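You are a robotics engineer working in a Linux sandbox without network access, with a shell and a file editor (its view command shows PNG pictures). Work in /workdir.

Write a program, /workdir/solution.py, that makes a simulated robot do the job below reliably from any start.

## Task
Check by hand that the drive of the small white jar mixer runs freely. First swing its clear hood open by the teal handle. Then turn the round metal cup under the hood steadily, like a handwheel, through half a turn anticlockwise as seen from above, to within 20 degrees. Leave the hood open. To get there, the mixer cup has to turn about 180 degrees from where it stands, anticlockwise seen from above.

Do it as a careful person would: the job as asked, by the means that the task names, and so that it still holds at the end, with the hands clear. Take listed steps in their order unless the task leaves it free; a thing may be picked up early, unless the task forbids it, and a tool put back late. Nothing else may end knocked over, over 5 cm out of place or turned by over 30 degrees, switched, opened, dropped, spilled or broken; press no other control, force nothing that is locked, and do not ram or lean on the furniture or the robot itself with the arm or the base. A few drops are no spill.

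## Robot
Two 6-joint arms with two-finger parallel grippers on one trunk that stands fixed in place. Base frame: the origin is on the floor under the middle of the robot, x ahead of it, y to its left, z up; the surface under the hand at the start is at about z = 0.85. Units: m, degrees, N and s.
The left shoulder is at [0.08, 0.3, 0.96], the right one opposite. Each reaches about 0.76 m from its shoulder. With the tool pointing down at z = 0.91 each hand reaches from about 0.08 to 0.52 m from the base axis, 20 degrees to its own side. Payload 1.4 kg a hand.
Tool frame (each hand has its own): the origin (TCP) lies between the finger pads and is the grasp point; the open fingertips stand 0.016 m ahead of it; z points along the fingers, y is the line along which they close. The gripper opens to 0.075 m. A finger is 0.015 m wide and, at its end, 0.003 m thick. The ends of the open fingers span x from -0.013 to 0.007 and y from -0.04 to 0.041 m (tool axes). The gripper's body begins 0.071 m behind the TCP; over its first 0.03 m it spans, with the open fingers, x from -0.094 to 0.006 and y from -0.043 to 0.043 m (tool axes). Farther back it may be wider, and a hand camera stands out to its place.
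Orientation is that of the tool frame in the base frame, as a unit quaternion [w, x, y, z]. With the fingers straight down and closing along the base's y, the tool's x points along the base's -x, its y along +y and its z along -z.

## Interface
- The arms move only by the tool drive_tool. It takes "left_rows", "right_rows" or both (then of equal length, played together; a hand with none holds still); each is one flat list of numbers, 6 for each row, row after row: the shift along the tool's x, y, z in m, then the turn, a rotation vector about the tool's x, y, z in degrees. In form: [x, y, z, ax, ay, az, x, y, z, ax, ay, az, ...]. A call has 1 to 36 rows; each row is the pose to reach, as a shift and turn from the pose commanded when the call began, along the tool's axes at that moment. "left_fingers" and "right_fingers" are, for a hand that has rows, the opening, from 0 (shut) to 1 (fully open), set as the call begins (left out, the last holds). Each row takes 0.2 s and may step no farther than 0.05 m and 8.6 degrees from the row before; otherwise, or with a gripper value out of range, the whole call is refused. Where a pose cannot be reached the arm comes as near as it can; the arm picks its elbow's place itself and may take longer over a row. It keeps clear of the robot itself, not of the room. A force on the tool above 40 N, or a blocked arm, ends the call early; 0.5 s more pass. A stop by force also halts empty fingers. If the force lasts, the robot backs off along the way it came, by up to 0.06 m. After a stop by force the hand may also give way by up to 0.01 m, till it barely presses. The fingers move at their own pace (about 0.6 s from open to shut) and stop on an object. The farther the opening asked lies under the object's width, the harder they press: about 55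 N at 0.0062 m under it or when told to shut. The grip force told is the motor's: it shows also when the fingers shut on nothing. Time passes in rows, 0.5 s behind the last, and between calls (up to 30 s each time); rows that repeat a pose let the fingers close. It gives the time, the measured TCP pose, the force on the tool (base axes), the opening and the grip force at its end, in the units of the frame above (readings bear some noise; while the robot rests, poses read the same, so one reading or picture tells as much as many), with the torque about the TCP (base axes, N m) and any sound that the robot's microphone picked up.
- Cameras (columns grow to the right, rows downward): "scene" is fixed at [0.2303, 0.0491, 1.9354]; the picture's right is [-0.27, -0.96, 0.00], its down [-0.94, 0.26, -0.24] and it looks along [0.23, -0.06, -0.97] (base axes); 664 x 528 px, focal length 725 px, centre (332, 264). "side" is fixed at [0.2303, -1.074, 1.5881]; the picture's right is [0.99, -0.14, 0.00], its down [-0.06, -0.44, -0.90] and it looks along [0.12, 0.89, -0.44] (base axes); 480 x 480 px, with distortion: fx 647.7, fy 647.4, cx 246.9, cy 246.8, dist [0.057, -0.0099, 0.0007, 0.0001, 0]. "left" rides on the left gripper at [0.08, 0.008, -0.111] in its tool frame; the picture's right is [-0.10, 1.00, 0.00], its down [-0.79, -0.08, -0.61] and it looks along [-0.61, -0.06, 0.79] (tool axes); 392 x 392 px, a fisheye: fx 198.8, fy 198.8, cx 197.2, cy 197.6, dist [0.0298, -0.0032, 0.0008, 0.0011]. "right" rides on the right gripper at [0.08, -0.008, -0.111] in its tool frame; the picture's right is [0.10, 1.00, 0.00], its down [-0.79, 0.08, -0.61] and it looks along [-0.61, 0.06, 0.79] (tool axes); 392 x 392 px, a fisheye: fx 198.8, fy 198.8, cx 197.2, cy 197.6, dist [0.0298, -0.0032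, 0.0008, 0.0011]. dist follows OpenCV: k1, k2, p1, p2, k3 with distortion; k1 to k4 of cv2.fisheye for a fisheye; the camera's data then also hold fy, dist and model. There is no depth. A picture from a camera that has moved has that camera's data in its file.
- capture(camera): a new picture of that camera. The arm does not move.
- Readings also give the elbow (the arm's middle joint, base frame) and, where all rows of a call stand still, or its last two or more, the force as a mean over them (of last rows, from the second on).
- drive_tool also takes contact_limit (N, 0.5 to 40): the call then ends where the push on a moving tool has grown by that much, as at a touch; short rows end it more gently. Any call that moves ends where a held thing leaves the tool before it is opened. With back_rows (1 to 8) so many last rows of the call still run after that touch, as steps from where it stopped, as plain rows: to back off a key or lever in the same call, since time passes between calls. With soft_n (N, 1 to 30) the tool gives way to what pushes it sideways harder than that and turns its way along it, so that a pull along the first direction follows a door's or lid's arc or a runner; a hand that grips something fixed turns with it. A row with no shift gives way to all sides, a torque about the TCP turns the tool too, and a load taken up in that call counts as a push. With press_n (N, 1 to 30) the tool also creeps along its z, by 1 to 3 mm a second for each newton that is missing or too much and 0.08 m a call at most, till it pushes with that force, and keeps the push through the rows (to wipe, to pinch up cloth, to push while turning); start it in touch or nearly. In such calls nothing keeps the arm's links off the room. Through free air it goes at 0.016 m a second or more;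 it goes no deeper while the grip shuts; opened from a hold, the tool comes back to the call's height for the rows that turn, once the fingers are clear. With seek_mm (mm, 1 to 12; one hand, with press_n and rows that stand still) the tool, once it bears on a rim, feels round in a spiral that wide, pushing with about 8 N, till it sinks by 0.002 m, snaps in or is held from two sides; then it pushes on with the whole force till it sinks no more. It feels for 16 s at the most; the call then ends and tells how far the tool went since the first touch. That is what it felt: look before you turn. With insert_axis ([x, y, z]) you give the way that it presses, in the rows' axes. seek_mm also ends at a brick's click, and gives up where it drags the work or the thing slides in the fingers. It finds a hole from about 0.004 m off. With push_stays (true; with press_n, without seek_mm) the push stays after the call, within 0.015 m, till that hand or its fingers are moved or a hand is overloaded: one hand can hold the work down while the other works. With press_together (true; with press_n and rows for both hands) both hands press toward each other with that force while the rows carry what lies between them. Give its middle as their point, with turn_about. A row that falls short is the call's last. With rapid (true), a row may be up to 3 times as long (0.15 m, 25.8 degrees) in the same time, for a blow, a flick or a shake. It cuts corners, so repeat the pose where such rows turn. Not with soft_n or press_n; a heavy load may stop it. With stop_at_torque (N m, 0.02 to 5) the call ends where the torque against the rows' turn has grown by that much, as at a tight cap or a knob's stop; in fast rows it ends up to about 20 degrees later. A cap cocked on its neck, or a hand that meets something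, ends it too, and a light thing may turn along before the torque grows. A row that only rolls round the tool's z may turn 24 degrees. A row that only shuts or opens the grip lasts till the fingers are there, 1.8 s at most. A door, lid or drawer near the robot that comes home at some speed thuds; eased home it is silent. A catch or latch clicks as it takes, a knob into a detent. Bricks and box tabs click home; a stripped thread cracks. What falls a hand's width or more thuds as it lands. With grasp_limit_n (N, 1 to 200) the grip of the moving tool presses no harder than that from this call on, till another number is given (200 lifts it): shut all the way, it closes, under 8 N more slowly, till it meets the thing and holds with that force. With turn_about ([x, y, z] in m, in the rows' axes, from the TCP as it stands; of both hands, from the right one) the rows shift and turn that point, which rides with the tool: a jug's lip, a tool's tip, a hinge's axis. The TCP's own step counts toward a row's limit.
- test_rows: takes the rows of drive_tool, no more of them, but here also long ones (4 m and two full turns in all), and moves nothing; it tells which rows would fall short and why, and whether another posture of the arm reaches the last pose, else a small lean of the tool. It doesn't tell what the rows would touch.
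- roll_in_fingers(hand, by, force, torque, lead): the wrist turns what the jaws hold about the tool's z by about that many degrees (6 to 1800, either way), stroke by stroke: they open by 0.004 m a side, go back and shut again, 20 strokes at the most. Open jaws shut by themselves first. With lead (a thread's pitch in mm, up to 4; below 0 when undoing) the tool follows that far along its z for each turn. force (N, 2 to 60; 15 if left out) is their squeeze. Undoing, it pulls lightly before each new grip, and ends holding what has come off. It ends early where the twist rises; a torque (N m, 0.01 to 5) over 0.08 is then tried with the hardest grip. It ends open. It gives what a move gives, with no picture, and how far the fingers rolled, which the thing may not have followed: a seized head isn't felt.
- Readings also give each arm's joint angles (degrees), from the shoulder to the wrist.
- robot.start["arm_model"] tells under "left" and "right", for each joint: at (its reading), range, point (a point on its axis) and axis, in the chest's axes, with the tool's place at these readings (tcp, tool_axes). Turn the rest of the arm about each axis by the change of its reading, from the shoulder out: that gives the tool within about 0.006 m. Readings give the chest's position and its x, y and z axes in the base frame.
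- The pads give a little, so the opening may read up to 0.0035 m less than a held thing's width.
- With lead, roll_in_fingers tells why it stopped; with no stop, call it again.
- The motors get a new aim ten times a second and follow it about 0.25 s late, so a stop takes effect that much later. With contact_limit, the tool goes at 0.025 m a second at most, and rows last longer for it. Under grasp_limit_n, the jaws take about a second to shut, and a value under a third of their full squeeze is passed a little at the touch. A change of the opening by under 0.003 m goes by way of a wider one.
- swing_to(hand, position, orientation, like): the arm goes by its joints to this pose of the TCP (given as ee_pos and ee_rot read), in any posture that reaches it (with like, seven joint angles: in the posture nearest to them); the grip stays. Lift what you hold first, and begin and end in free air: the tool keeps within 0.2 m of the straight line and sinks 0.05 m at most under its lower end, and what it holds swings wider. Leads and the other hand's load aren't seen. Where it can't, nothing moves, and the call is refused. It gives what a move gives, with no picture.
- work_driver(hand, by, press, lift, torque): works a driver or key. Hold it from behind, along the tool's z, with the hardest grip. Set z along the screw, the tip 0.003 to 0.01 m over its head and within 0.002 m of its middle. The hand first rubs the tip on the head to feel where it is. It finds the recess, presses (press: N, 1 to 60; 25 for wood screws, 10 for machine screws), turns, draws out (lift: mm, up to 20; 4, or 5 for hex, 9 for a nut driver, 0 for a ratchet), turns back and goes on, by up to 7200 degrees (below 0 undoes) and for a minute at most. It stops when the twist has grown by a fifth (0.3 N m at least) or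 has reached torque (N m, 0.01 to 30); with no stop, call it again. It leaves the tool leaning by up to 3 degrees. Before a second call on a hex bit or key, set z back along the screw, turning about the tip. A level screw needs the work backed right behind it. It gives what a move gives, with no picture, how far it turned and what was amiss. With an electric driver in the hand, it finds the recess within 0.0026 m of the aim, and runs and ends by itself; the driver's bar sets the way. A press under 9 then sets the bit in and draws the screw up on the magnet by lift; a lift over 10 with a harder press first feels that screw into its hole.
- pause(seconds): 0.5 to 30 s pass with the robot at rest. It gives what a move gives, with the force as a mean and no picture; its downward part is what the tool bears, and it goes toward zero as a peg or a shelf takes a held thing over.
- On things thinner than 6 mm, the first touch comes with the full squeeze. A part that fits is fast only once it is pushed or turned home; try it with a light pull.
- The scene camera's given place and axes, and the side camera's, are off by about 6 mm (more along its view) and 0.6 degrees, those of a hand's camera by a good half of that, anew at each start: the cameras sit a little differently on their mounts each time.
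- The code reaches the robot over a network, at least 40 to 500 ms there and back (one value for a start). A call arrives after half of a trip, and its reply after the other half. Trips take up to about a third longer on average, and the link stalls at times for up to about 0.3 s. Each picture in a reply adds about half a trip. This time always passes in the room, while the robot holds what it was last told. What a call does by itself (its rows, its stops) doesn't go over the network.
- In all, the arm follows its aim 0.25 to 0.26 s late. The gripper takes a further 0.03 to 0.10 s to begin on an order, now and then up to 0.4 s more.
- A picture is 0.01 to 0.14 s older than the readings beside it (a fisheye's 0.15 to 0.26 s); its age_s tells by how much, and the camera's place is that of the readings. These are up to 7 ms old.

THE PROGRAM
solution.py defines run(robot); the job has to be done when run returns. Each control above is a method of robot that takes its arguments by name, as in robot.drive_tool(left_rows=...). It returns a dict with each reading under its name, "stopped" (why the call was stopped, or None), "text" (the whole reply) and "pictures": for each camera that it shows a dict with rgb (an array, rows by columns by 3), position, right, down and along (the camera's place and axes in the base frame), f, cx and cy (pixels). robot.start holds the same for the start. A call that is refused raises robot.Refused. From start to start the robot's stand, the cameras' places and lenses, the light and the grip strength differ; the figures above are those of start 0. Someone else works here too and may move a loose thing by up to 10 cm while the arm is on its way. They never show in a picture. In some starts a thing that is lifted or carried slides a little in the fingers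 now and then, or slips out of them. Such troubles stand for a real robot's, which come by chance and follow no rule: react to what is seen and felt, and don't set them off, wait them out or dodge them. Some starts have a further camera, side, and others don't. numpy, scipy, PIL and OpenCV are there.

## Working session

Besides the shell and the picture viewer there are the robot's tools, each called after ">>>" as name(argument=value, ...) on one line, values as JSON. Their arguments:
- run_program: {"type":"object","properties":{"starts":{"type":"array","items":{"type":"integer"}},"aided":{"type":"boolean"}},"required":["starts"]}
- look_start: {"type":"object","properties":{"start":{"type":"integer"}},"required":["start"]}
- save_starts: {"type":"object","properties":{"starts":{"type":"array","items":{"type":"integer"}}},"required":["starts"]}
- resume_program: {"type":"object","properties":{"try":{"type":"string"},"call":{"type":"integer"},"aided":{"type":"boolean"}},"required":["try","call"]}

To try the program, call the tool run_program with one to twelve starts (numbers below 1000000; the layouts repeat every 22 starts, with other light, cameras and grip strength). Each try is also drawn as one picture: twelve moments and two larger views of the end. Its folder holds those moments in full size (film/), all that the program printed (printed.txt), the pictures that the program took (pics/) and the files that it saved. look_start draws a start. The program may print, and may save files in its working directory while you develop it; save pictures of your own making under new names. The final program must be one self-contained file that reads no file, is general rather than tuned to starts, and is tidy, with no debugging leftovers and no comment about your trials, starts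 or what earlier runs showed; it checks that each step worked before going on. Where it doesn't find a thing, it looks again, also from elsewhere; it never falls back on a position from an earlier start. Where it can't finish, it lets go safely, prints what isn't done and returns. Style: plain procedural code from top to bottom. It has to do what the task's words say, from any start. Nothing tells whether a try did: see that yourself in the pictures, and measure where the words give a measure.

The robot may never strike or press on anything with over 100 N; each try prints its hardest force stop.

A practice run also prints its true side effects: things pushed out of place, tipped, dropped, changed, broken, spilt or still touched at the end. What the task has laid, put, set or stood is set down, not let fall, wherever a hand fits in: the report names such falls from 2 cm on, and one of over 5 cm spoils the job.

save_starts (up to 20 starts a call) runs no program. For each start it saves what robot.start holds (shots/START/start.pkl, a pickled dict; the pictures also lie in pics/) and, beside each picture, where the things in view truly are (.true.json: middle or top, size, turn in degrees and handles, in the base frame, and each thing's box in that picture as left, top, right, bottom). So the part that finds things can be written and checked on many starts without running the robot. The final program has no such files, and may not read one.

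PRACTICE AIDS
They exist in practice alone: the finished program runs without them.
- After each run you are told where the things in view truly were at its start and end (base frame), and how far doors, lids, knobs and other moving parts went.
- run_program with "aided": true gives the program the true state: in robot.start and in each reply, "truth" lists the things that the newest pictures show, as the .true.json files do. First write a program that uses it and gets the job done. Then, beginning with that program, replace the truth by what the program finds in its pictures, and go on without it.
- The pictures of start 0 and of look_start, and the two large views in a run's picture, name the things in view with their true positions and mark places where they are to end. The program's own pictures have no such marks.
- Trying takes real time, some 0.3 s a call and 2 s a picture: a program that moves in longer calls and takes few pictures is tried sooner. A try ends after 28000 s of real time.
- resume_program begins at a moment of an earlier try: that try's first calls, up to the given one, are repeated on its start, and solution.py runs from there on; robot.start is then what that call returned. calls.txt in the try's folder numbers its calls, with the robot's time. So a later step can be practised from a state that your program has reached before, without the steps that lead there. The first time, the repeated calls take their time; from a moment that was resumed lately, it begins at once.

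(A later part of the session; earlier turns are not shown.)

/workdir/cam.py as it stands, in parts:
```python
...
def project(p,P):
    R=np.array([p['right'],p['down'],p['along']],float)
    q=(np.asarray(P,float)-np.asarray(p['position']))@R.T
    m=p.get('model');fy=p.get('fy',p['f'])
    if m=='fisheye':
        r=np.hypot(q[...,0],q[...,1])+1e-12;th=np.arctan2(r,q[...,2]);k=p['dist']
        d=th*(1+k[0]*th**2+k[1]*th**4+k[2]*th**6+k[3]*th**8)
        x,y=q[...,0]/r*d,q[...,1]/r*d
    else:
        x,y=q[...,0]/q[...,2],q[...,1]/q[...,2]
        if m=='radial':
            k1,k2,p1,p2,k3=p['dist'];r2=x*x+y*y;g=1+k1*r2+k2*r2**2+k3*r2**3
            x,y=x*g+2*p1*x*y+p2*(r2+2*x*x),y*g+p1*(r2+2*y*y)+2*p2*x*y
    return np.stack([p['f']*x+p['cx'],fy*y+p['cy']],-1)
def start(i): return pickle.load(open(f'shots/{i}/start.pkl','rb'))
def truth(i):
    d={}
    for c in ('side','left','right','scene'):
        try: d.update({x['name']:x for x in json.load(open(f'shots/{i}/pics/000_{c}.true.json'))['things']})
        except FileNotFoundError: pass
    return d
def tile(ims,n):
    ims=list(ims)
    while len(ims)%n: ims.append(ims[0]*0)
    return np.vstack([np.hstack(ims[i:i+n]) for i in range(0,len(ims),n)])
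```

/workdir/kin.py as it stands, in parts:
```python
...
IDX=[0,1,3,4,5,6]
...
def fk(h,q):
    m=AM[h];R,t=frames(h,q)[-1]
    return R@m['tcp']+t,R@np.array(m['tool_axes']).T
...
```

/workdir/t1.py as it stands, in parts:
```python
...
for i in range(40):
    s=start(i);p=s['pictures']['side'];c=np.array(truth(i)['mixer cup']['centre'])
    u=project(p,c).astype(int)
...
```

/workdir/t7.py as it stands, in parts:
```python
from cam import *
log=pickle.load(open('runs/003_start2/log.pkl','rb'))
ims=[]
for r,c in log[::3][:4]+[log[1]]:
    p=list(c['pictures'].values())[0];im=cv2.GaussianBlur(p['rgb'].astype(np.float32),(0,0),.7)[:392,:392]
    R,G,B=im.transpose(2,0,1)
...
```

View /workdir/v/s.png

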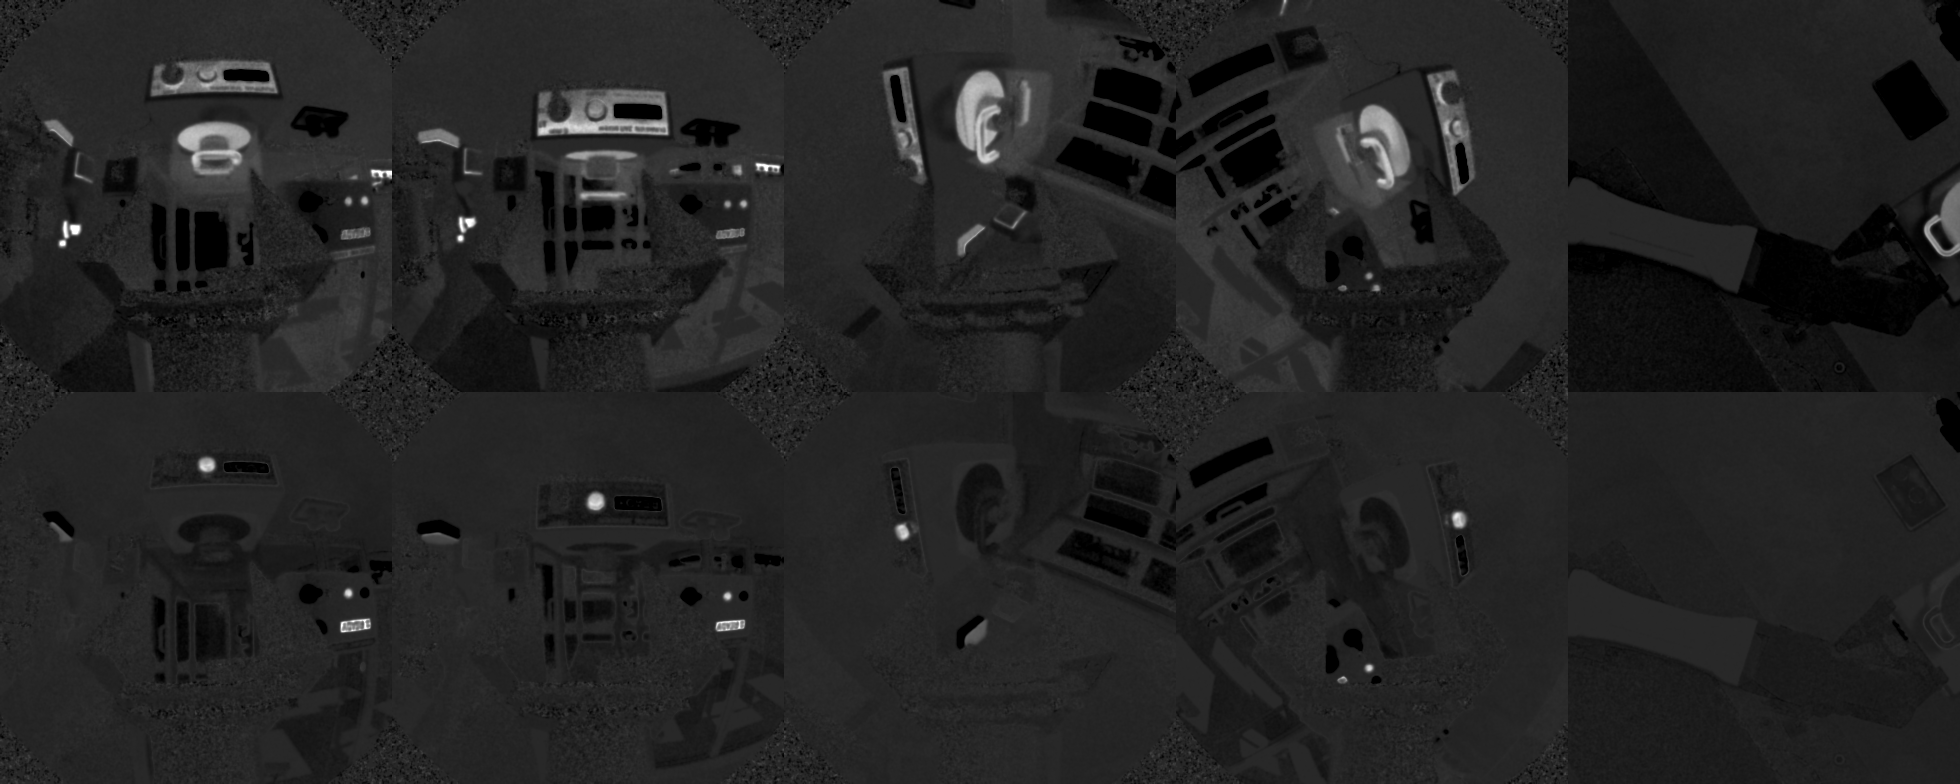

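```bash
cd /workdir; cat > ba.py <<'E'
from cam import *
from scipy.optimize import least_squares
from scipy.ndimage import map_coordinates
from scipy.sparse import lil_matrix
def rot(v): return cv2.Rodrigues(np.asarray(v,float))[0]
def unit(v): return v/np.linalg.norm(v,axis=-1,keepdims=True)
G0=dict(dr=.055,dz=.071,px=-.1105,ph=.078,pt=.064,pb=.008,hx=-.089,hz=.135,hh=.024,hc=.011,ht=.0047,cr=.022,cz=.104,
 bx0=-.11,bx1=.1,bh=.085,bt=.07,br=.006,sy0=.014,sy1=.068,sz0=.031,sz1=.049)
def seg(a,b,n): return np.linspace(a,b,n),np.tile(unit(np.subtract(b,a)),(n,1))
def model(g,eye):
    "list of (name, points, outward, channel, sign) ; sign=+1: value rises outward"
    out=[]
    a=np.linspace(0,2*np.pi,60,endpoint=False);N=np.c_[np.cos(a),np.sin(a),0*a]
    out.append(('disc',N*g['dr']+[0,0,g['dz']],N,0,1))
    for nm,p,q,n,k in (('ptop',[g['px'],-.07,g['pt']],[g['px'],.07,g['pt']],[0,0,1],24),('pl',[g['px'],g['ph'],.016],[g['px'],g['ph'],.058],[0,1,0],8),('pr',[g['px'],-g['ph'],.016],[g['px'],-g['ph'],.058],[0,-1,0],8)):
        out.append((nm,np.linspace(p,q,k),np.tile(n,(k,1))*1.,0,1))
    out.append(('pbot',np.linspace([g['px'],-.02,g['pb']],[g['px'],.07,g['pb']],14),np.tile([0,0,-1.],(14,1)),1,-1))
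    x=g['px']
    for nm,p,q,n,k in (('st',[x,.02,g['sz1']],[x,.062,g['sz1']],[0,0,1],8),('sb',[x,.02,g['sz0']],[x,.062,g['sz0']],[0,0,-1],8),('sl',[x,g['sy1'],.035],[x,g['sy1'],.045],[0,1,0],3),('sr',[x,g['sy0'],.035],[x,g['sy0'],.045],[0,-1,0],3)):
        out.append((nm,np.linspace(p,q,k),np.tile(n,(k,1))*1.,1,1))
    P=[];T=[]
    p,t=seg([g['hx'],-(g['hh']-g['hc']),g['hz']],[g['hx'],g['hh']-g['hc'],g['hz']],7);P.append(p);T.append(t)
    for s in (1,-1):
        b=np.radians([22,45,68]);P.append(np.c_[g['hx']+g['hc']*(1-np.cos(b)),s*(g['hh']-g['hc']+g['hc']*np.sin(b)),0*b+g['hz']]);T.append(np.c_[np.sin(b),s*np.cos(b),0*b])
        p,t=seg([g['hx']+g['hc'],s*g['hh'],g['hz']],[-.069,s*g['hh'],g['hz']],3);P.append(p);T.append(t)
    P=np.vstack(P);T=np.vstack(T);N=unit(np.cross(T,P-eye))
    out.append(('handle',np.vstack([P+N*g['ht'],P-N*g['ht']]),np.vstack([N,-N]),1,-1))
    d=np.hypot(*eye[:2]);b=np.arctan2(eye[1],eye[0]);w=np.arccos(g['cr']/d)
    zs=np.linspace(.08,.098,5)
    N=np.array([[np.cos(b+s*w),np.sin(b+s*w),0] for s in (1,-1) for z in zs])
    out.append(('cup',N*g['cr']+np.outer(np.r_[zs,zs],[0,0,1]),N,1,1))
    r=g['br'];x0,x1,h,z=g['bx0']+r,g['bx1']-r,g['bh']-r,g['bt']-r
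    for nm,p,q,n in (('bl',[x0+.01,h,z],[x1-.01,h,z],[0,1,0]),('br',[x0+.01,-h,z],[x1-.01,-h,z],[0,-1,0]),('bb',[x1,-h+.01,z],[x1,h-.01,z],[1,0,0])):
        P,T=seg(p,q,16);N=unit(np.cross(T,P-eye));N*=np.sign(N@(np.array(n)+[0,0,1]))[:,None]
        out.append((nm,P+N*r,N,0,-1))
    return out
def visible(nm,P,N,eye):
    v=unit(eye-P)
    if nm in('ptop','pl','pr','pbot','st','sb','sl','sr'): return v[:,0]<-.2
    if nm=='disc':
        ok=v[:,2]>.1
        for t in np.linspace(0,.1,30):
            Q=P+v*t;ok&=~((np.hypot(Q[:,0],Q[:,1])<.025)&(Q[:,2]<.108))
        return ok
    if nm=='bl': return v[:,1]<-.05
    if nm=='br': return v[:,1]>.05
    if nm=='bb': return (v[:,0]<-.05)&(np.abs(P[:,1])>.045)
    return np.ones(len(P),bool)
def chans(rgb):
    im=cv2.GaussianBlur(rgb.astype(np.float32),(0,0),.6);R,G,B=im.transpose(2,0,1)
    return [(R+G+B)/765,(np.minimum(G,B)-R)/(R+G+B+30)*3]
def moved(v,x):
    p=dict(v['pic']);R=rot(x[:3])
    for k in ('right','down','along'): p[k]=R@p[k]
    p['position']=p['position']-v['org']+x[3:];return p
def match(v,g,reach):
    p=moved(v,v['x']);res=[]
    for k,(nm,P,N,ch,sg) in enumerate(model(g,p['position'])):
        u=project(p,P);n=unit(project(p,P+N*1e-4)-u)
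        if nm not in('handle','cup','bl','br','bb'):
            T=np.cross(N,[0,0,1] if nm=='disc' else [1,0,0]);t=unit(project(p,P+T*1e-4)-u);m=np.c_[-t[:,1],t[:,0]];n=m*np.sign((m*n).sum(1))[:,None]
        s=np.arange(-reach,reach+.01,.25);Q=u[:,None]+s[None,:,None]*n[:,None]
        f=lambda d:map_coordinates(v['ch'][ch],[(Q+d*n[:,None])[...,1],(Q+d*n[:,None])[...,0]],order=1,mode='nearest')
        e=sg*(f(1)-f(-1));i=e.argmax(1);ar=np.arange(len(P))
        ok=visible(nm,P,N,p['position'])&(e[ar,i]>.08)&(i>0)&(i<len(s)-1)
        res.append((np.flatnonzero(ok),Q[ar,i][ok],n[ok]))
    v['m']=res
def resid(v,g,x):
    p=moved(v,x);r=[]
    for (nm,P,N,ch,sg),(i,q,n) in zip(model(g,p['position']),v['m']): r.append(((project(p,P[i])-q)*n).sum(1))
    return np.concatenate(r)
def prior(v,x): return x/v['sig']*.5
def coarse(v,g):
    p=moved(v,v['x']);best=[]
    t=cv2.GaussianBlur(np.clip(v['ch'][1],0,.35),(0,0),1.5)
    M=[(P[visible(nm,P,N,p['position'])],N[visible(nm,P,N,p['position'])]) for nm,P,N,ch,sg in model(g,p['position']) if nm in('disc','ptop','pl','pr','pbot')]
    P=np.vstack([m[0] for m in M]);N=np.vstack([m[1] for m in M])
    for a in np.radians(np.arange(-6,7,2)):
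        x=np.r_[a*p['along'],0,0,0];q=moved(v,x);ui=project(q,P-N*.004);uo=project(q,P+N*.004)
        d=np.mgrid[-30:31:1,-30:31:1].reshape(2,-1).T
        S=lambda u:map_coordinates(t,[u[None,:,1]+d[:,1:],u[None,:,0]+d[:,:1]],order=0).mean(1)
        sc=S(ui)-S(uo);k=sc.argmax()
        best.append((sc[k],x+np.r_[(d[k,1]*p['right']-d[k,0]*p['down'])/p['f'],0,0,0]))
    v['x']=max(best,key=lambda b:b[0])[1]
def fit1(v,g):
    for reach in (6,4,3,2,2):
        match(v,g,reach);v['x']=least_squares(lambda x:np.r_[resid(v,g,x),prior(v,x)],v['x'],loss='cauchy',f_scale=reach/4,x_scale=v['sig']).x
def draw(v,g,K=3.4,W=190):
    p=moved(v,v['x']);c=project(p,np.array([-.03,0,.07])).astype(int)-W//2
    im=cv2.copyMakeBorder(p['rgb'][...,::-1],200,200,200,200,0)[c[1]+200:c[1]+200+W,c[0]+200:c[0]+200+W]
    im=cv2.resize(im,None,fx=K,fy=K,interpolation=cv2.INTER_CUBIC)
    for (nm,P,N,ch,sg),(i,q,n) in zip(model(g,p['position']),v['m']):
        for u in project(p,P[i]): cv2.circle(im,tuple(((u-c+.5)*K-.5).round().astype(int)),1,(0,0,255),-1)
    a=np.linspace(0,6.28,40)
    for z in (g['cz'],.074):
      for u in project(p,np.c_[np.cos(a)*g['cr'],np.sin(a)*g['cr'],0*a+z]): cv2.circle(im,tuple(((u-c+.5)*K-.5).round().astype(int)),0,(0,255,255),-1)
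    return im
def view(p,y,hand):
    return dict(pic=p,org=np.array([.55,y,.85]),ch=chans(p['rgb']),x=np.zeros(6),sig=np.array([.06]*3+[.012]*3 if hand else [.008]*3+[.005]*3))
if __name__=='__main__':
    log=pickle.load(open('runs/003_start2/log.pkl','rb'))
    V=[view(c['pictures']['left'],.005,1) for r,c in log[::3]]
    for i in range(16):
        V.append(view(start(i)['pictures']['scene'],truth(i)['mixer cup']['centre'][1],0))
    for i in (3,4,5,6,7,18): V.append(view(start(i)['pictures']['side'],truth(i)['mixer cup']['centre'][1],0))
    g=dict(G0)
    for v in V: coarse(v,g);fit1(v,g)
    keys=[k for k in g if k not in('cz','bh','hx','hz')]
    for it in range(4):
        for v in V: match(v,g,3 if it<2 else 2)
        def F(z):
            gg={**g,**dict(zip(keys,z))};X=z[len(keys):].reshape(-1,6)
            return np.concatenate([np.r_[resid(v,gg,x),prior(v,x)] for v,x in zip(V,X)]+[(z[:len(keys)]-[G0[k] for k in keys])/.01])
        n=[len(resid(v,g,v['x']))+6 for v in V];S=lil_matrix((sum(n)+len(keys),len(keys)+6*len(V)));S[:,:len(keys)]=1;o=0
        for j,m in enumerate(n): S[o:o+m,len(keys)+6*j:len(keys)+6*j+6]=1;o+=m
        r=least_squares(F,np.r_[[g[k] for k in keys],np.concatenate([v['x'] for v in V])],jac_sparsity=S,loss='cauchy',f_scale=.5,x_scale='jac',max_nfev=25,tr_options=dict(atol=1e-10,btol=1e-10,maxiter=2000))
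        g.update(zip(keys,r.x))
        for v,x in zip(V,r.x[len(keys):].reshape(-1,6)): v['x']=x
        print({k:round(float(a),4) for k,a in g.items()},np.median(abs(r.fun)))
    for v in V: print(np.degrees(v['x'][:3]).round(1),(v['x'][3:]*1000).round(1),np.median(abs(resid(v,g,v['x']))).round(2),len(resid(v,g,v['x'])))
    cv2.imwrite('v/s.png',tile([draw(v,g) for v in V[:6]],3))
    cv2.imwrite('v/s2.png',tile([draw(v,g) for v in V[7:9]+V[-4:]],3))
    pickle.dump((g,V),open('ba.pkl','wb'))
E
time python3 ba.py
```

```text
{'dr': 0.0578, 'dz': 0.0732, 'px': -0.1092, 'ph': 0.0743, 'pt': 0.0673, 'pb': 0.012, 'hx': -0.089, 'hz': 0.135, 'hh': 0.0245, 'hc': 0.0123, 'ht': 0.0043, 'cr': 0.0228, 'cz': 0.104, 'bx0': -0.1072, 'bx1': 0.1001, 'bh': 0.085, 'bt': 0.0723, 'br': 0.0086, 'sy0': 0.013, 'sy1': 0.0664, 'sz0': 0.0297, 'sz1': 0.047} 0.2879396037999452
{'dr': 0.0597, 'dz': 0.0745, 'px': -0.1094, 'ph': 0.075, 'pt': 0.0668, 'pb': 0.0112, 'hx': -0.089, 'hz': 0.135, 'hh': 0.0249, 'hc': 0.0127, 'ht': 0.0044, 'cr': 0.0237, 'cz': 0.104, 'bx0': -0.1093, 'bx1': 0.0997, 'bh': 0.085, 'bt': 0.0742, 'br': 0.0099, 'sy0': 0.0135, 'sy1': 0.0666, 'sz0': 0.0289, 'sz1': 0.0461} 0.2609587101736607
{'dr': 0.06, 'dz': 0.0745, 'px': -0.1093, 'ph': 0.0752, 'pt': 0.0665, 'pb': 0.011, 'hx': -0.089, 'hz': 0.135, 'hh': 0.025, 'hc': 0.0126, 'ht': 0.0044, 'cr': 0.0236, 'cz': 0.104, 'bx0': -0.1042, 'bx1': 0.0999, 'bh': 0.085, 'bt': 0.0744, 'br': 0.0097, 'sy0': 0.0135, 'sy1': 0.0671, 'sz0': 0.0284, 'sz1': 0.0457} 0.2294942004037343
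{'dr': 0.0601, 'dz': 0.0746, 'px': -0.1096, 'ph': 0.0753, 'pt': 0.0666, 'pb': 0.0111, 'hx': -0.089, 'hz': 0.135, 'hh': 0.0251, 'hc': 0.0127, 'ht': 0.0044, 'cr': 0.0236, 'cz': 0.104, 'bx0': -0.0849, 'bx1': 0.1, 'bh': 0.085, 'bt': 0.0749, 'br': 0.0095, 'sy0': 0.0135, 'sy1': 0.0672, 'sz0': 0.0286, 'sz1': 0.0459} 0.23159467108110304
[-3.3 -3.9  1.3] [-12.5 -15.8  -2.8] 0.25 187
[-4.  -3.5  1.5] [-11.  -14.7   0.1] 0.27 191
[-4.1 -3.6  0.8] [-21.6  -6.6  -7.6] 0.26 159
[-3.5 -3.6  1. ] [-14.1  -3.5  10.3] 0.23 180
[-1.3 -4.3  1.1] [-10.7  -5.7   1.4] 0.23 153
[-0.6 -4.   1.5] [-13.4  -4.9   3. ] 0.24 98
[-0.4 -5.3  1.6] [-13.   -6.4  -4.5] 0.21 140
[-0.   0.5 -0.2] [ 2.2 -0.9 -3.3] 0.21 131
[ 0.6 -1.7 -0.5] [-31.2  -9.3  -4.3] 0.28 123
[ 1.2 -1.8 -0.1] [-20.4 -12.4   3.3] 0.22 119
[ 0.1  0.  -0.2] [-10.   -0.1  15.7] 0.23 170
[0.1 0.  0.3] [-7.2 -3.5 -1.8] 0.22 134
[ 0.1 -0.7 -0.1] [-11.5 -19.1  -1.8] 0.25 114
[ 0.2  3.6 -0.2] [92.9  1.6 14.2] 0.23 49
[-0.4  0.8 -0.2] [-4.8 -2.  -1.6] 0.22 120
[ 0.2  1.2 -0.2] [-2.4  2.7  5.3] 0.22 125
[ 0.1  1.  -0.1] [19.6  3.1 11.3] 0.26 125
[ 0.4 -1.5 -0.7] [-30.4  -2.2 -11.8] 0.22 124
[-0.  -0.4  0.2] [1.4 0.6 5.6] 0.28 50
[ 0.5 -0.4 -0.6] [-6.   6.6  2.8] 0.16 111
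[-0.1  0.3 -0.2] [ -9.9   0.7 -11.3] 0.23 114
[-0.  -0.1  0.1] [ -7.9 -11.5   2.4] 0.21 126
[-0.6 -0.4  0.5] [-12.7  10.9  -0. ] 0.21 109
[ 0.4 -0.3  0.1] [ 1.2  7.7 10.7] 0.22 80
[ 0.5  0.  -1.8] [25.9  2.2 11.1] 0.21 102
[-0.7 -0.5 -0.1] [-0.4 -2.  12.3] 0.2 101
[-0.5 -0.   0.1] [-2.6 -3.2  5.5] 0.18 95
[-0.2 -0.5 -0.3] [ 4.3 -2.6  4. ] 0.18 94
[-0.8 -0.1  0. ] [ 0.1  6.2 13.1] 0.23 98
real	1m43.702s
user	1m42.891s
sys	0m0.825s
```

View /workdir/v/s.png

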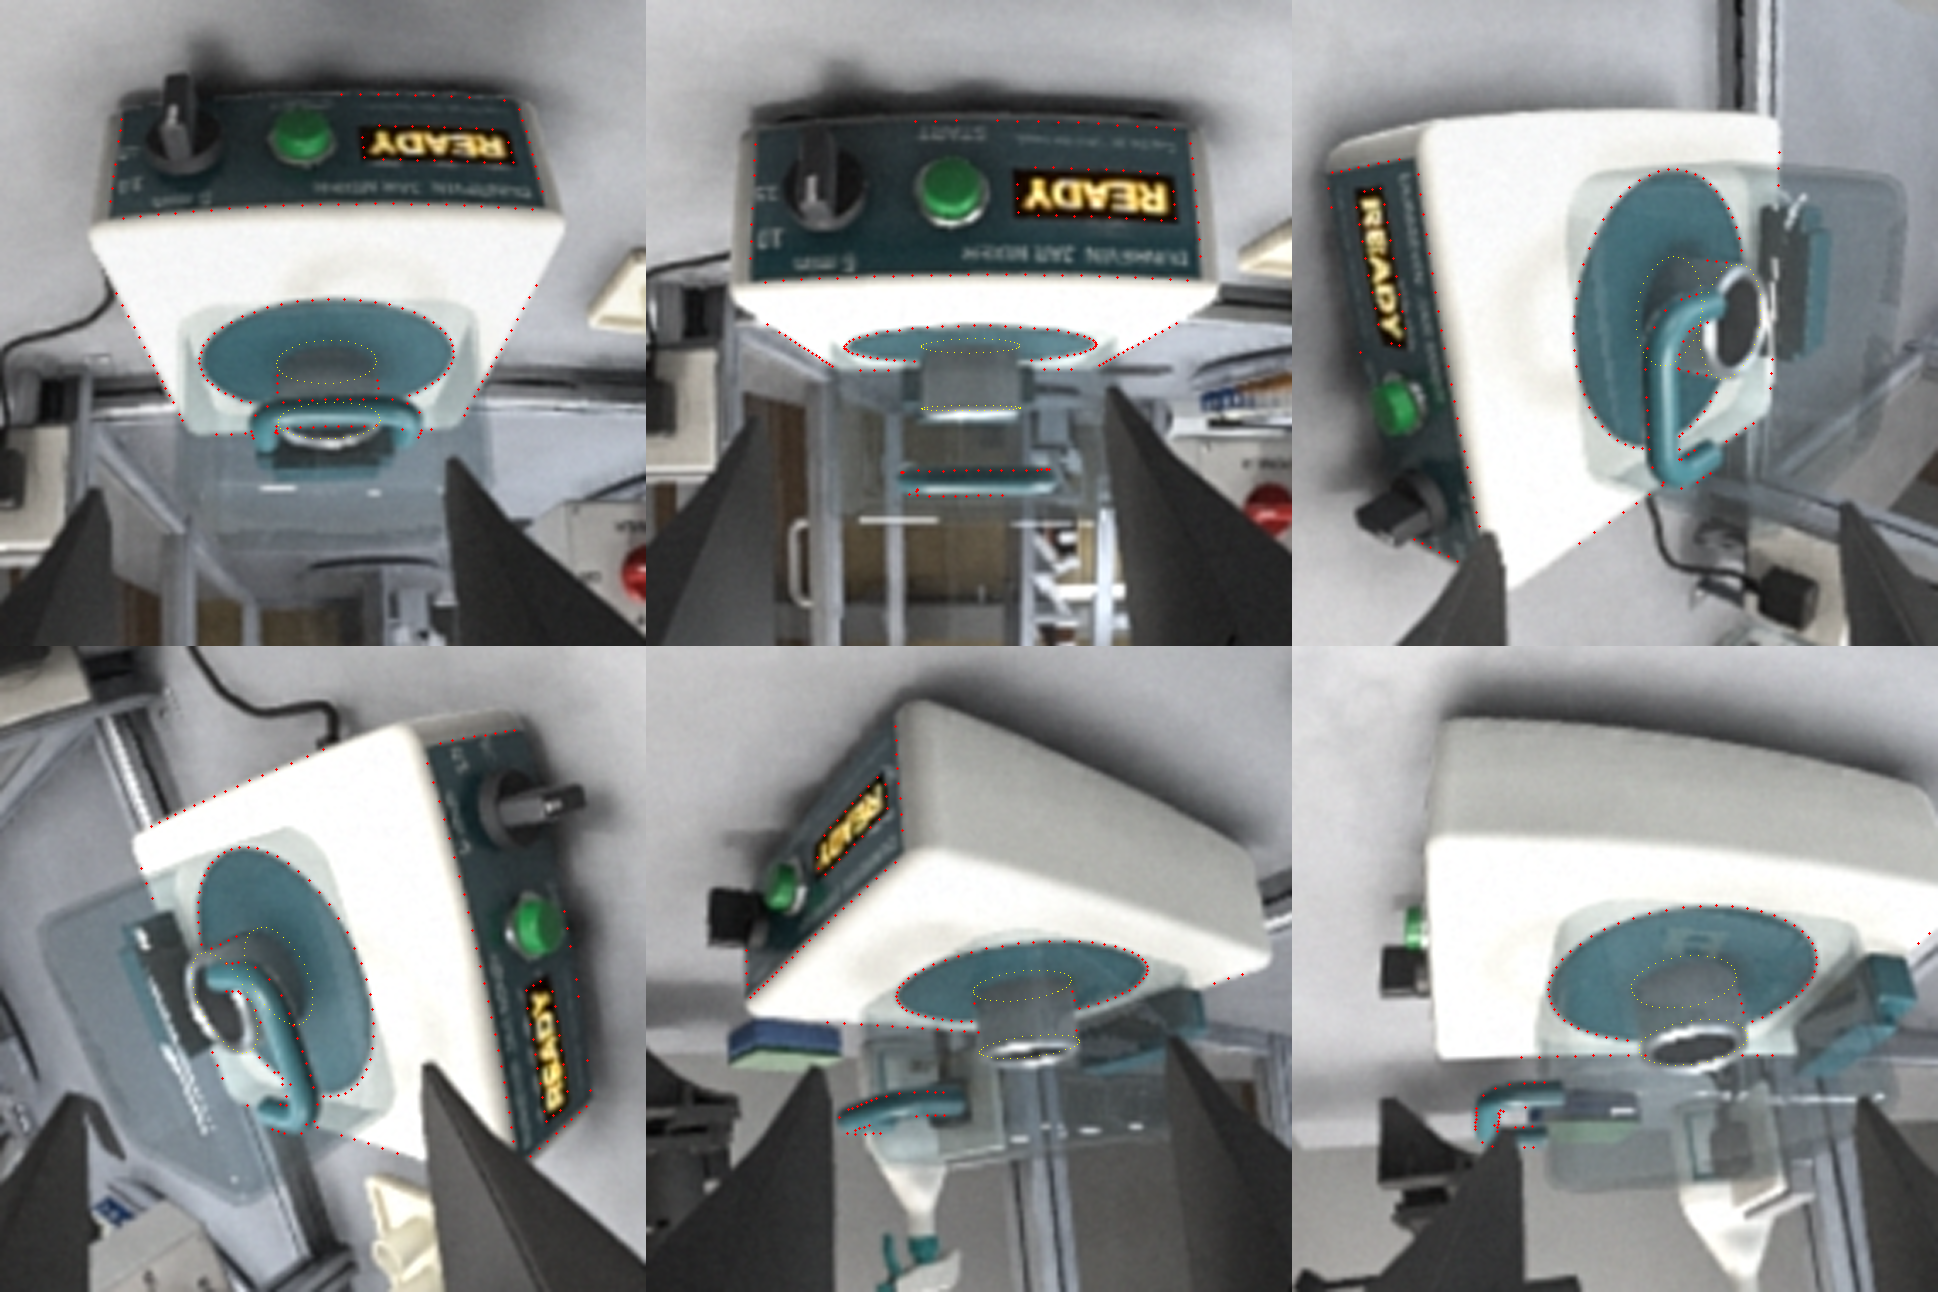

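```bash
cd /workdir; cat > t8.py <<'E'
from ba import *
from scipy.spatial.transform import Rotation as Ro
g,V=pickle.load(open('ba.pkl','rb'))
log=pickle.load(open('runs/003_start2/log.pkl','rb'))
def pose(s,h):
    q=s[h+'_ee_rot'];return np.array(s[h+'_ee_pos']),Ro.from_quat([q[1],q[2],q[3],q[0]]).as_matrix()
for (r,c),v in zip(log[::3],V):
    t,R=pose(r,'left');p=v['pic'];D=rot(v['x'][:3])
    tt=p['position']+v['x'][3:]+D@(t-p['position'])
    print('tcp err',((tt-t)*1000).round(1),'tool',(R.T@(tt-t)*1000).round(1),'rot base',np.degrees(v['x'][:3]).round(1),'tool',np.degrees(R.T@v['x'][:3]).round(1),'mount',(R.T@(p['position']-t)).round(4),R.T@p['along'])
ims=[]
for i in range(10):
  for h in ('left','right'):
    s=start(i);p=s['pictures'][h];t,R=pose(s,h);K=3
    im=cv2.resize(p['rgb'][140:240,130:280,::-1],None,fx=K,fy=K,interpolation=cv2.INTER_CUBIC)
    for sg in (1,-1):
        for P in ([.007,sg*.0375,.016],[.007,sg*.0405,.016],[-.008,sg*.0375,.016],[.007,sg*.0375,0],[-.013,sg*.0375,0]):
            u=project(p,t+R@P);cv2.circle(im,tuple(((u-[130,140]+.5)*K-.5).round().astype(int)),2,(0,0,255),-1)
    ims.append(im)
    print(i,h,(R.T@(p['position']-t)).round(4),(R.T@p['along']).round(3),p['f'],p['cx'],p['cy'],p['rgb'].shape,p['model'])
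cv2.imwrite('v/s.png',tile(ims,4))
E
python3 t8.py
```

```text
tcp err [-10.2 -14.6   6.5] tool [  3.6 -14.7 -11.4] rot base [-3.3 -3.9  1.3] tool [ 1.7 -3.9 -3.1] mount [ 0.0783  0.007  -0.11  ] [-0.6087 -0.0615  0.7909]
tcp err [-10.9 -11.1   8.8] tool [ -0.3 -11.1 -13.9] rot base [-4.  -3.5  1.5] tool [ 1.2 -3.5 -4.1] mount [ 0.0789  0.0066 -0.1096] [-0.6093 -0.0588  0.7907]
tcp err [-15.9 -10.7   3.4] tool [-10.6  -7.6 -14.5] rot base [-4.1 -3.6  0.8] tool [-3.6 -2.  -3.7] mount [ 0.0796  0.0098 -0.1095] [-0.6104 -0.06    0.7897]
tcp err [-11.9  -4.8  13.6] tool [  6.   -4.5 -17.1] rot base [-3.5 -3.6  1. ] tool [ 4.3  0.2 -2.8] mount [ 0.0811  0.0061 -0.1094] [-0.609  -0.0595  0.791 ]
tcp err [-7.2 -4.5  9.8] tool [-6.  -8.5 -7.8] rot base [-1.3 -4.3  1.1] tool [-2.5 -3.8  1. ] mount [ 0.0781  0.0086 -0.1098] [-0.6081 -0.0603  0.7916]
tcp err [-8.  -4.2  7. ] tool [-5.5 -8.9 -4.7] rot base [-0.6 -4.   1.5] tool [-3.7 -1.9  1.2] mount [ 0.0788  0.0097 -0.1101] [-0.6097 -0.0607  0.7903]
tcp err [-3.7 -4.4  4.3] tool [-0.1 -5.6 -4.4] rot base [-0.4 -5.3  1.6] tool [-2.7 -4.8 -1. ] mount [ 0.0777  0.0078 -0.111 ] [-0.6081 -0.06    0.7915]
0 left [ 0.0785  0.0074 -0.1114] [-0.61  -0.059  0.79 ] 198.8 197.2 197.6 (392, 392, 3) fisheye
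0 right [ 0.0815 -0.0075 -0.1102] [-0.609  0.061  0.791] 198.8 197.2 197.6 (392, 392, 3) fisheye
1 left [ 0.0827  0.0069 -0.1114] [-0.61 -0.06  0.79] 198.8 197.2 197.6 (392, 392, 3) fisheye
1 right [ 0.0794 -0.0075 -0.1104] [-0.609  0.059  0.791] 198.8 197.2 197.6 (392, 392, 3) fisheye
2 left [ 0.0784  0.0068 -0.1114] [-0.608 -0.061  0.792] 198.8 197.2 197.6 (392, 392, 3) fisheye
2 right [ 0.081  -0.0073 -0.1102] [-0.607  0.059  0.792] 198.8 197.2 197.6 (392, 392, 3) fisheye
3 left [ 0.0785  0.0071 -0.1111] [-0.61 -0.06  0.79] 198.8 197.2 197.6 (392, 392, 3) fisheye
3 right [ 0.0814 -0.0074 -0.1102] [-0.609  0.059  0.791] 198.8 197.2 197.6 (392, 392, 3) fisheye
4 left [ 0.0821  0.009  -0.1116] [-0.608 -0.059  0.791] 198.8 197.2 197.6 (392, 392, 3) fisheye
4 right [ 0.0798 -0.0086 -0.1105] [-0.609  0.059  0.791] 198.8 197.2 197.6 (392, 392, 3) fisheye
5 left [ 0.0798  0.0058 -0.1112] [-0.609 -0.058  0.791] 198.8 197.2 197.6 (392, 392, 3) fisheye
5 right [ 0.0804 -0.0067 -0.1104] [-0.609  0.06   0.791] 198.8 197.2 197.6 (392, 392, 3) fisheye
6 left [ 0.0801  0.0059 -0.1114] [-0.608 -0.058  0.792] 198.8 197.2 197.6 (392, 392, 3) fisheye
6 right [ 0.0804 -0.007  -0.1104] [-0.608  0.058  0.791] 198.8 197.2 197.6 (392, 392, 3) fisheye
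7 left [ 0.0829  0.0078 -0.1111] [-0.609 -0.06   0.791] 198.8 197.2 197.6 (392, 392, 3) fisheye
7 right [ 0.0794 -0.0077 -0.1103] [-0.608  0.06   0.791] 198.8 197.2 197.6 (392, 392, 3) fisheye
8 left [ 0.0823  0.0083 -0.1116] [-0.609 -0.059  0.791] 198.8 197.2 197.6 (392, 392, 3) fisheye
8 right [ 0.0795 -0.0081 -0.1103] [-0.609  0.059  0.791] 198.8 197.2 197.6 (392, 392, 3) fisheye
9 left [ 0.0826  0.0077 -0.1112] [-0.61  -0.058  0.791] 198.8 197.2 197.6 (392, 392, 3) fisheye
9 right [ 0.0794 -0.0079 -0.1105] [-0.608  0.059  0.791] 198.8 197.2 197.6 (392, 392, 3) fisheye
```

View /workdir/v/s.png

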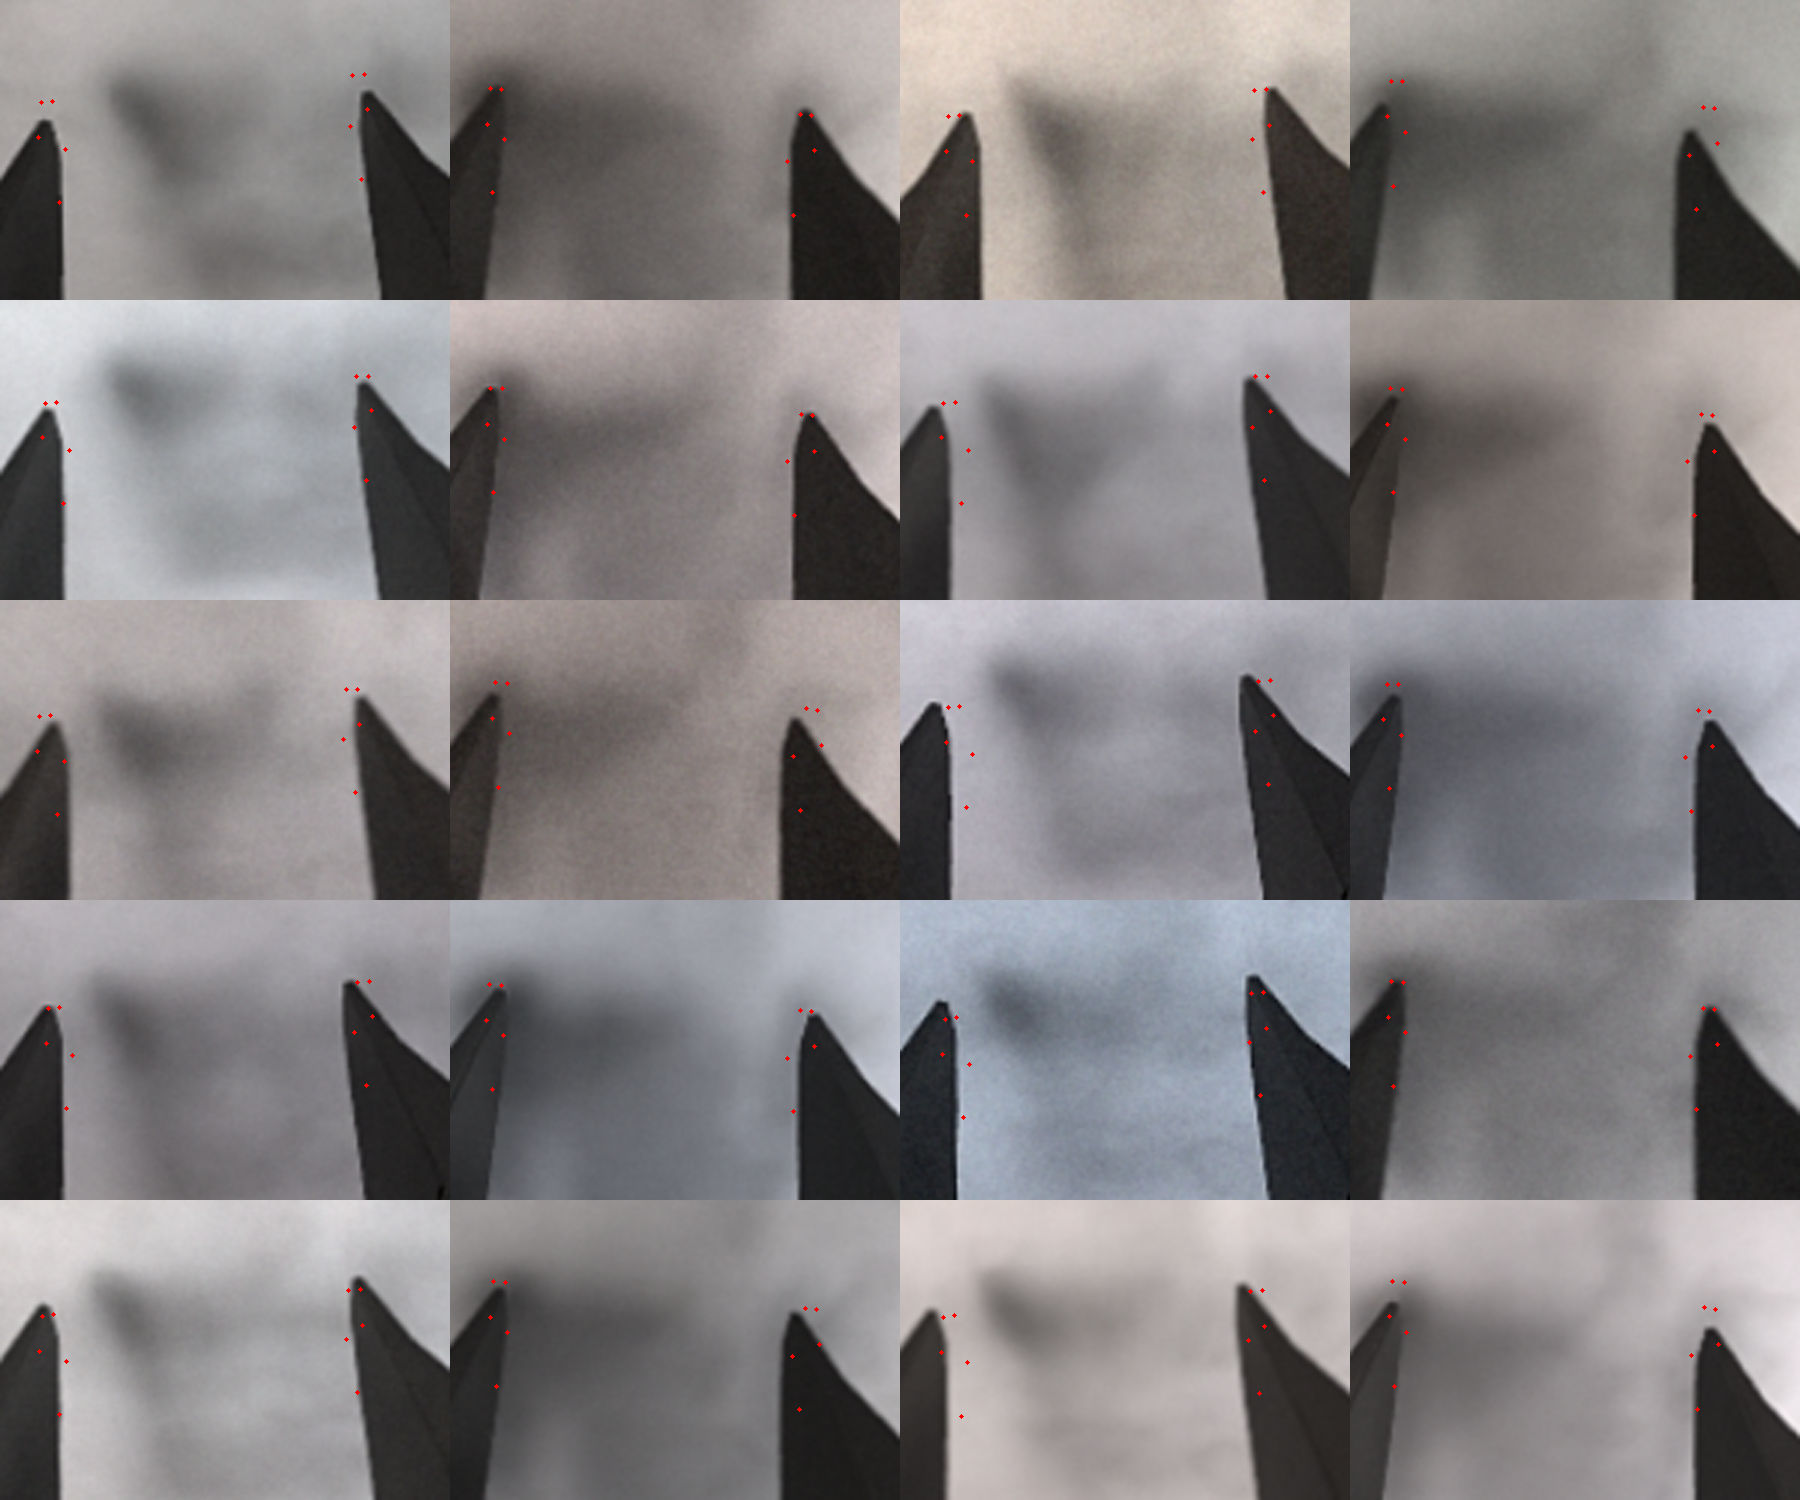

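```bash
cd /workdir; cat > t9.py <<'E'
import kin
from kin import fk,IDX
from ba import *
from scipy.spatial.transform import Rotation as Ro
g,V=pickle.load(open('ba.pkl','rb'))
log=pickle.load(open('runs/003_start2/log.pkl','rb'))
def pose(s,h):
    q=s[h+'_ee_rot'];return np.array(s[h+'_ee_pos']),Ro.from_quat([q[1],q[2],q[3],q[0]]).as_matrix()
D=[]
for (r,c),v in zip(log[::3],V):
    t,R=pose(r,'left');p=v['pic'];Dr=rot(v['x'][:3]);q=np.array(r['left_joint angles'])[IDX]
    a,B=fk('left',q);print('fk-read',((a-t)*1000).round(1),np.degrees(cv2.Rodrigues(B@R.T)[0].ravel()).round(2),' cam-nom',((p['position']-t-R@[.0806,.0074,-.111])*1000).round(1))
    D.append((q,t,R,p['position']+v['x'][3:],Dr@R))
def F(z,show=False):
    out=[]
    for q,t,R,c,Rt in D:
        a,B=fk('left',q);a2,B2=fk('left',q+z[:6]);Rp=B2@B.T@R;tp=t+a2-a+z[6:9]/1000
        e=np.r_[(tp+Rp@(np.array([.0806,.0074,-.111])+z[9:]/1000)-c)*1000,np.degrees(cv2.Rodrigues(Rp@Rt.T)[0].ravel())]
        if show: print(e.round(1))
        out.append(e/[2,2,2,.6,.6,.6])
    return np.r_[np.concatenate(out),z[:6]/3,z[6:9]/5,z[9:]/3]
r=least_squares(F,np.zeros(12));print(r.x.round(1));F(r.x,True)
E
python3 t9.py
```

```text
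fk-read [-0.   0.  -0.4] [-0.07  0.04 -0.05]  cam-nom [ 2.4 -0.4  0.7]
fk-read [-0.   0.4 -0.5] [ 0.05 -0.03  0.07]  cam-nom [ 2.2 -0.8  0.5]
fk-read [-0.1 -0.5 -0.3] [-0.06  0.02 -0.12]  cam-nom [ 2.6 -1.   0.9]
fk-read [-0.4 -0.1  0.1] [ 0.06 -0.1  -0.04]  cam-nom [ 1.8 -1.  -0.2]
fk-read [ 0.   0.3 -0.3] [0.12 0.06 0.  ]  cam-nom [ 2.6 -1.2  0.9]
fk-read [ 0.3  0.1 -0.1] [-0.03 -0.04 -0.04]  cam-nom [ 2.8 -1.1  0.5]
fk-read [0.2 0.2 0.2] [ 0.03 -0.04  0.04]  cam-nom [ 2.7 -1.   0.7]
[  0.5  -1.2   0.6  -4.    1.4   1.3 -13.2  -1.9  -6.8  -1.1  -1.5  -2.7]
[ 1.   2.1  1.6 -0.3 -0.  -0.1]
[-0.9  0.1  0.5 -0.2  0.  -0.4]
[-1.   1.1  2.1 -0.1  0.1  0.3]
[ 1.6 -1.   1.2 -0.1 -0.2  0.3]
[-1.  -0.8 -2.2  0.2  0.4  0.2]
[ 1.5 -0.1 -0.6  0.3  0.1 -0.3]
[ 0.9 -1.1 -1.5  0.   0.7 -0.5]
```

```bash
cd /workdir; cat > t10.py <<'E'
from ba import *
g,V=pickle.load(open('ba.pkl','rb'))
def rr(a,b,rc,z):
    P=[]
    for k,(sx,sy) in enumerate(((1,1),(-1,1),(-1,-1),(1,-1))):
        t=np.radians(np.linspace(90*k,90*k+90,6));P+=list(np.c_[sx*(a-rc)+rc*np.cos(t),sy*(b-rc)+rc*np.sin(t),0*t+z])
    P.append(P[0]);P=np.array(P)
    return np.vstack([np.linspace(p,q,max(1,int(np.linalg.norm(p-q)/.006)),endpoint=False) for p,q in zip(P,P[1:])])
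ims=[]
for v in [V[k] for k in (1,2,3,5)]+V[-4:-2]:
    p=moved(v,v['x']);K=4.4;W=146;c=project(p,np.array([0,0,.11])).astype(int)-W//2
    im=cv2.copyMakeBorder(p['rgb'][...,::-1],200,200,200,200,0)[c[1]+200:c[1]+200+W,c[0]+200:c[0]+200+W]
    im=cv2.resize(im,None,fx=K,fy=K,interpolation=cv2.INTER_CUBIC)
    for P,col in ((rr(.066,.066,.02,.076),(0,0,255)),(rr(.066,.066,.02,.148),(0,0,255)),(rr(.024,.024,.024,.108),(0,255,255)),(np.linspace([.082,-.03,.105],[.082,.03,.105],8),(0,255,0))):
        for u in project(p,P): cv2.circle(im,tuple(((u-c+.5)*K-.5).round().astype(int)),1,col,-1)
    ims.append(im)
cv2.imwrite('v/s.png',tile(ims,3))
E
python3 t10.py
```

```text
(no output)
```

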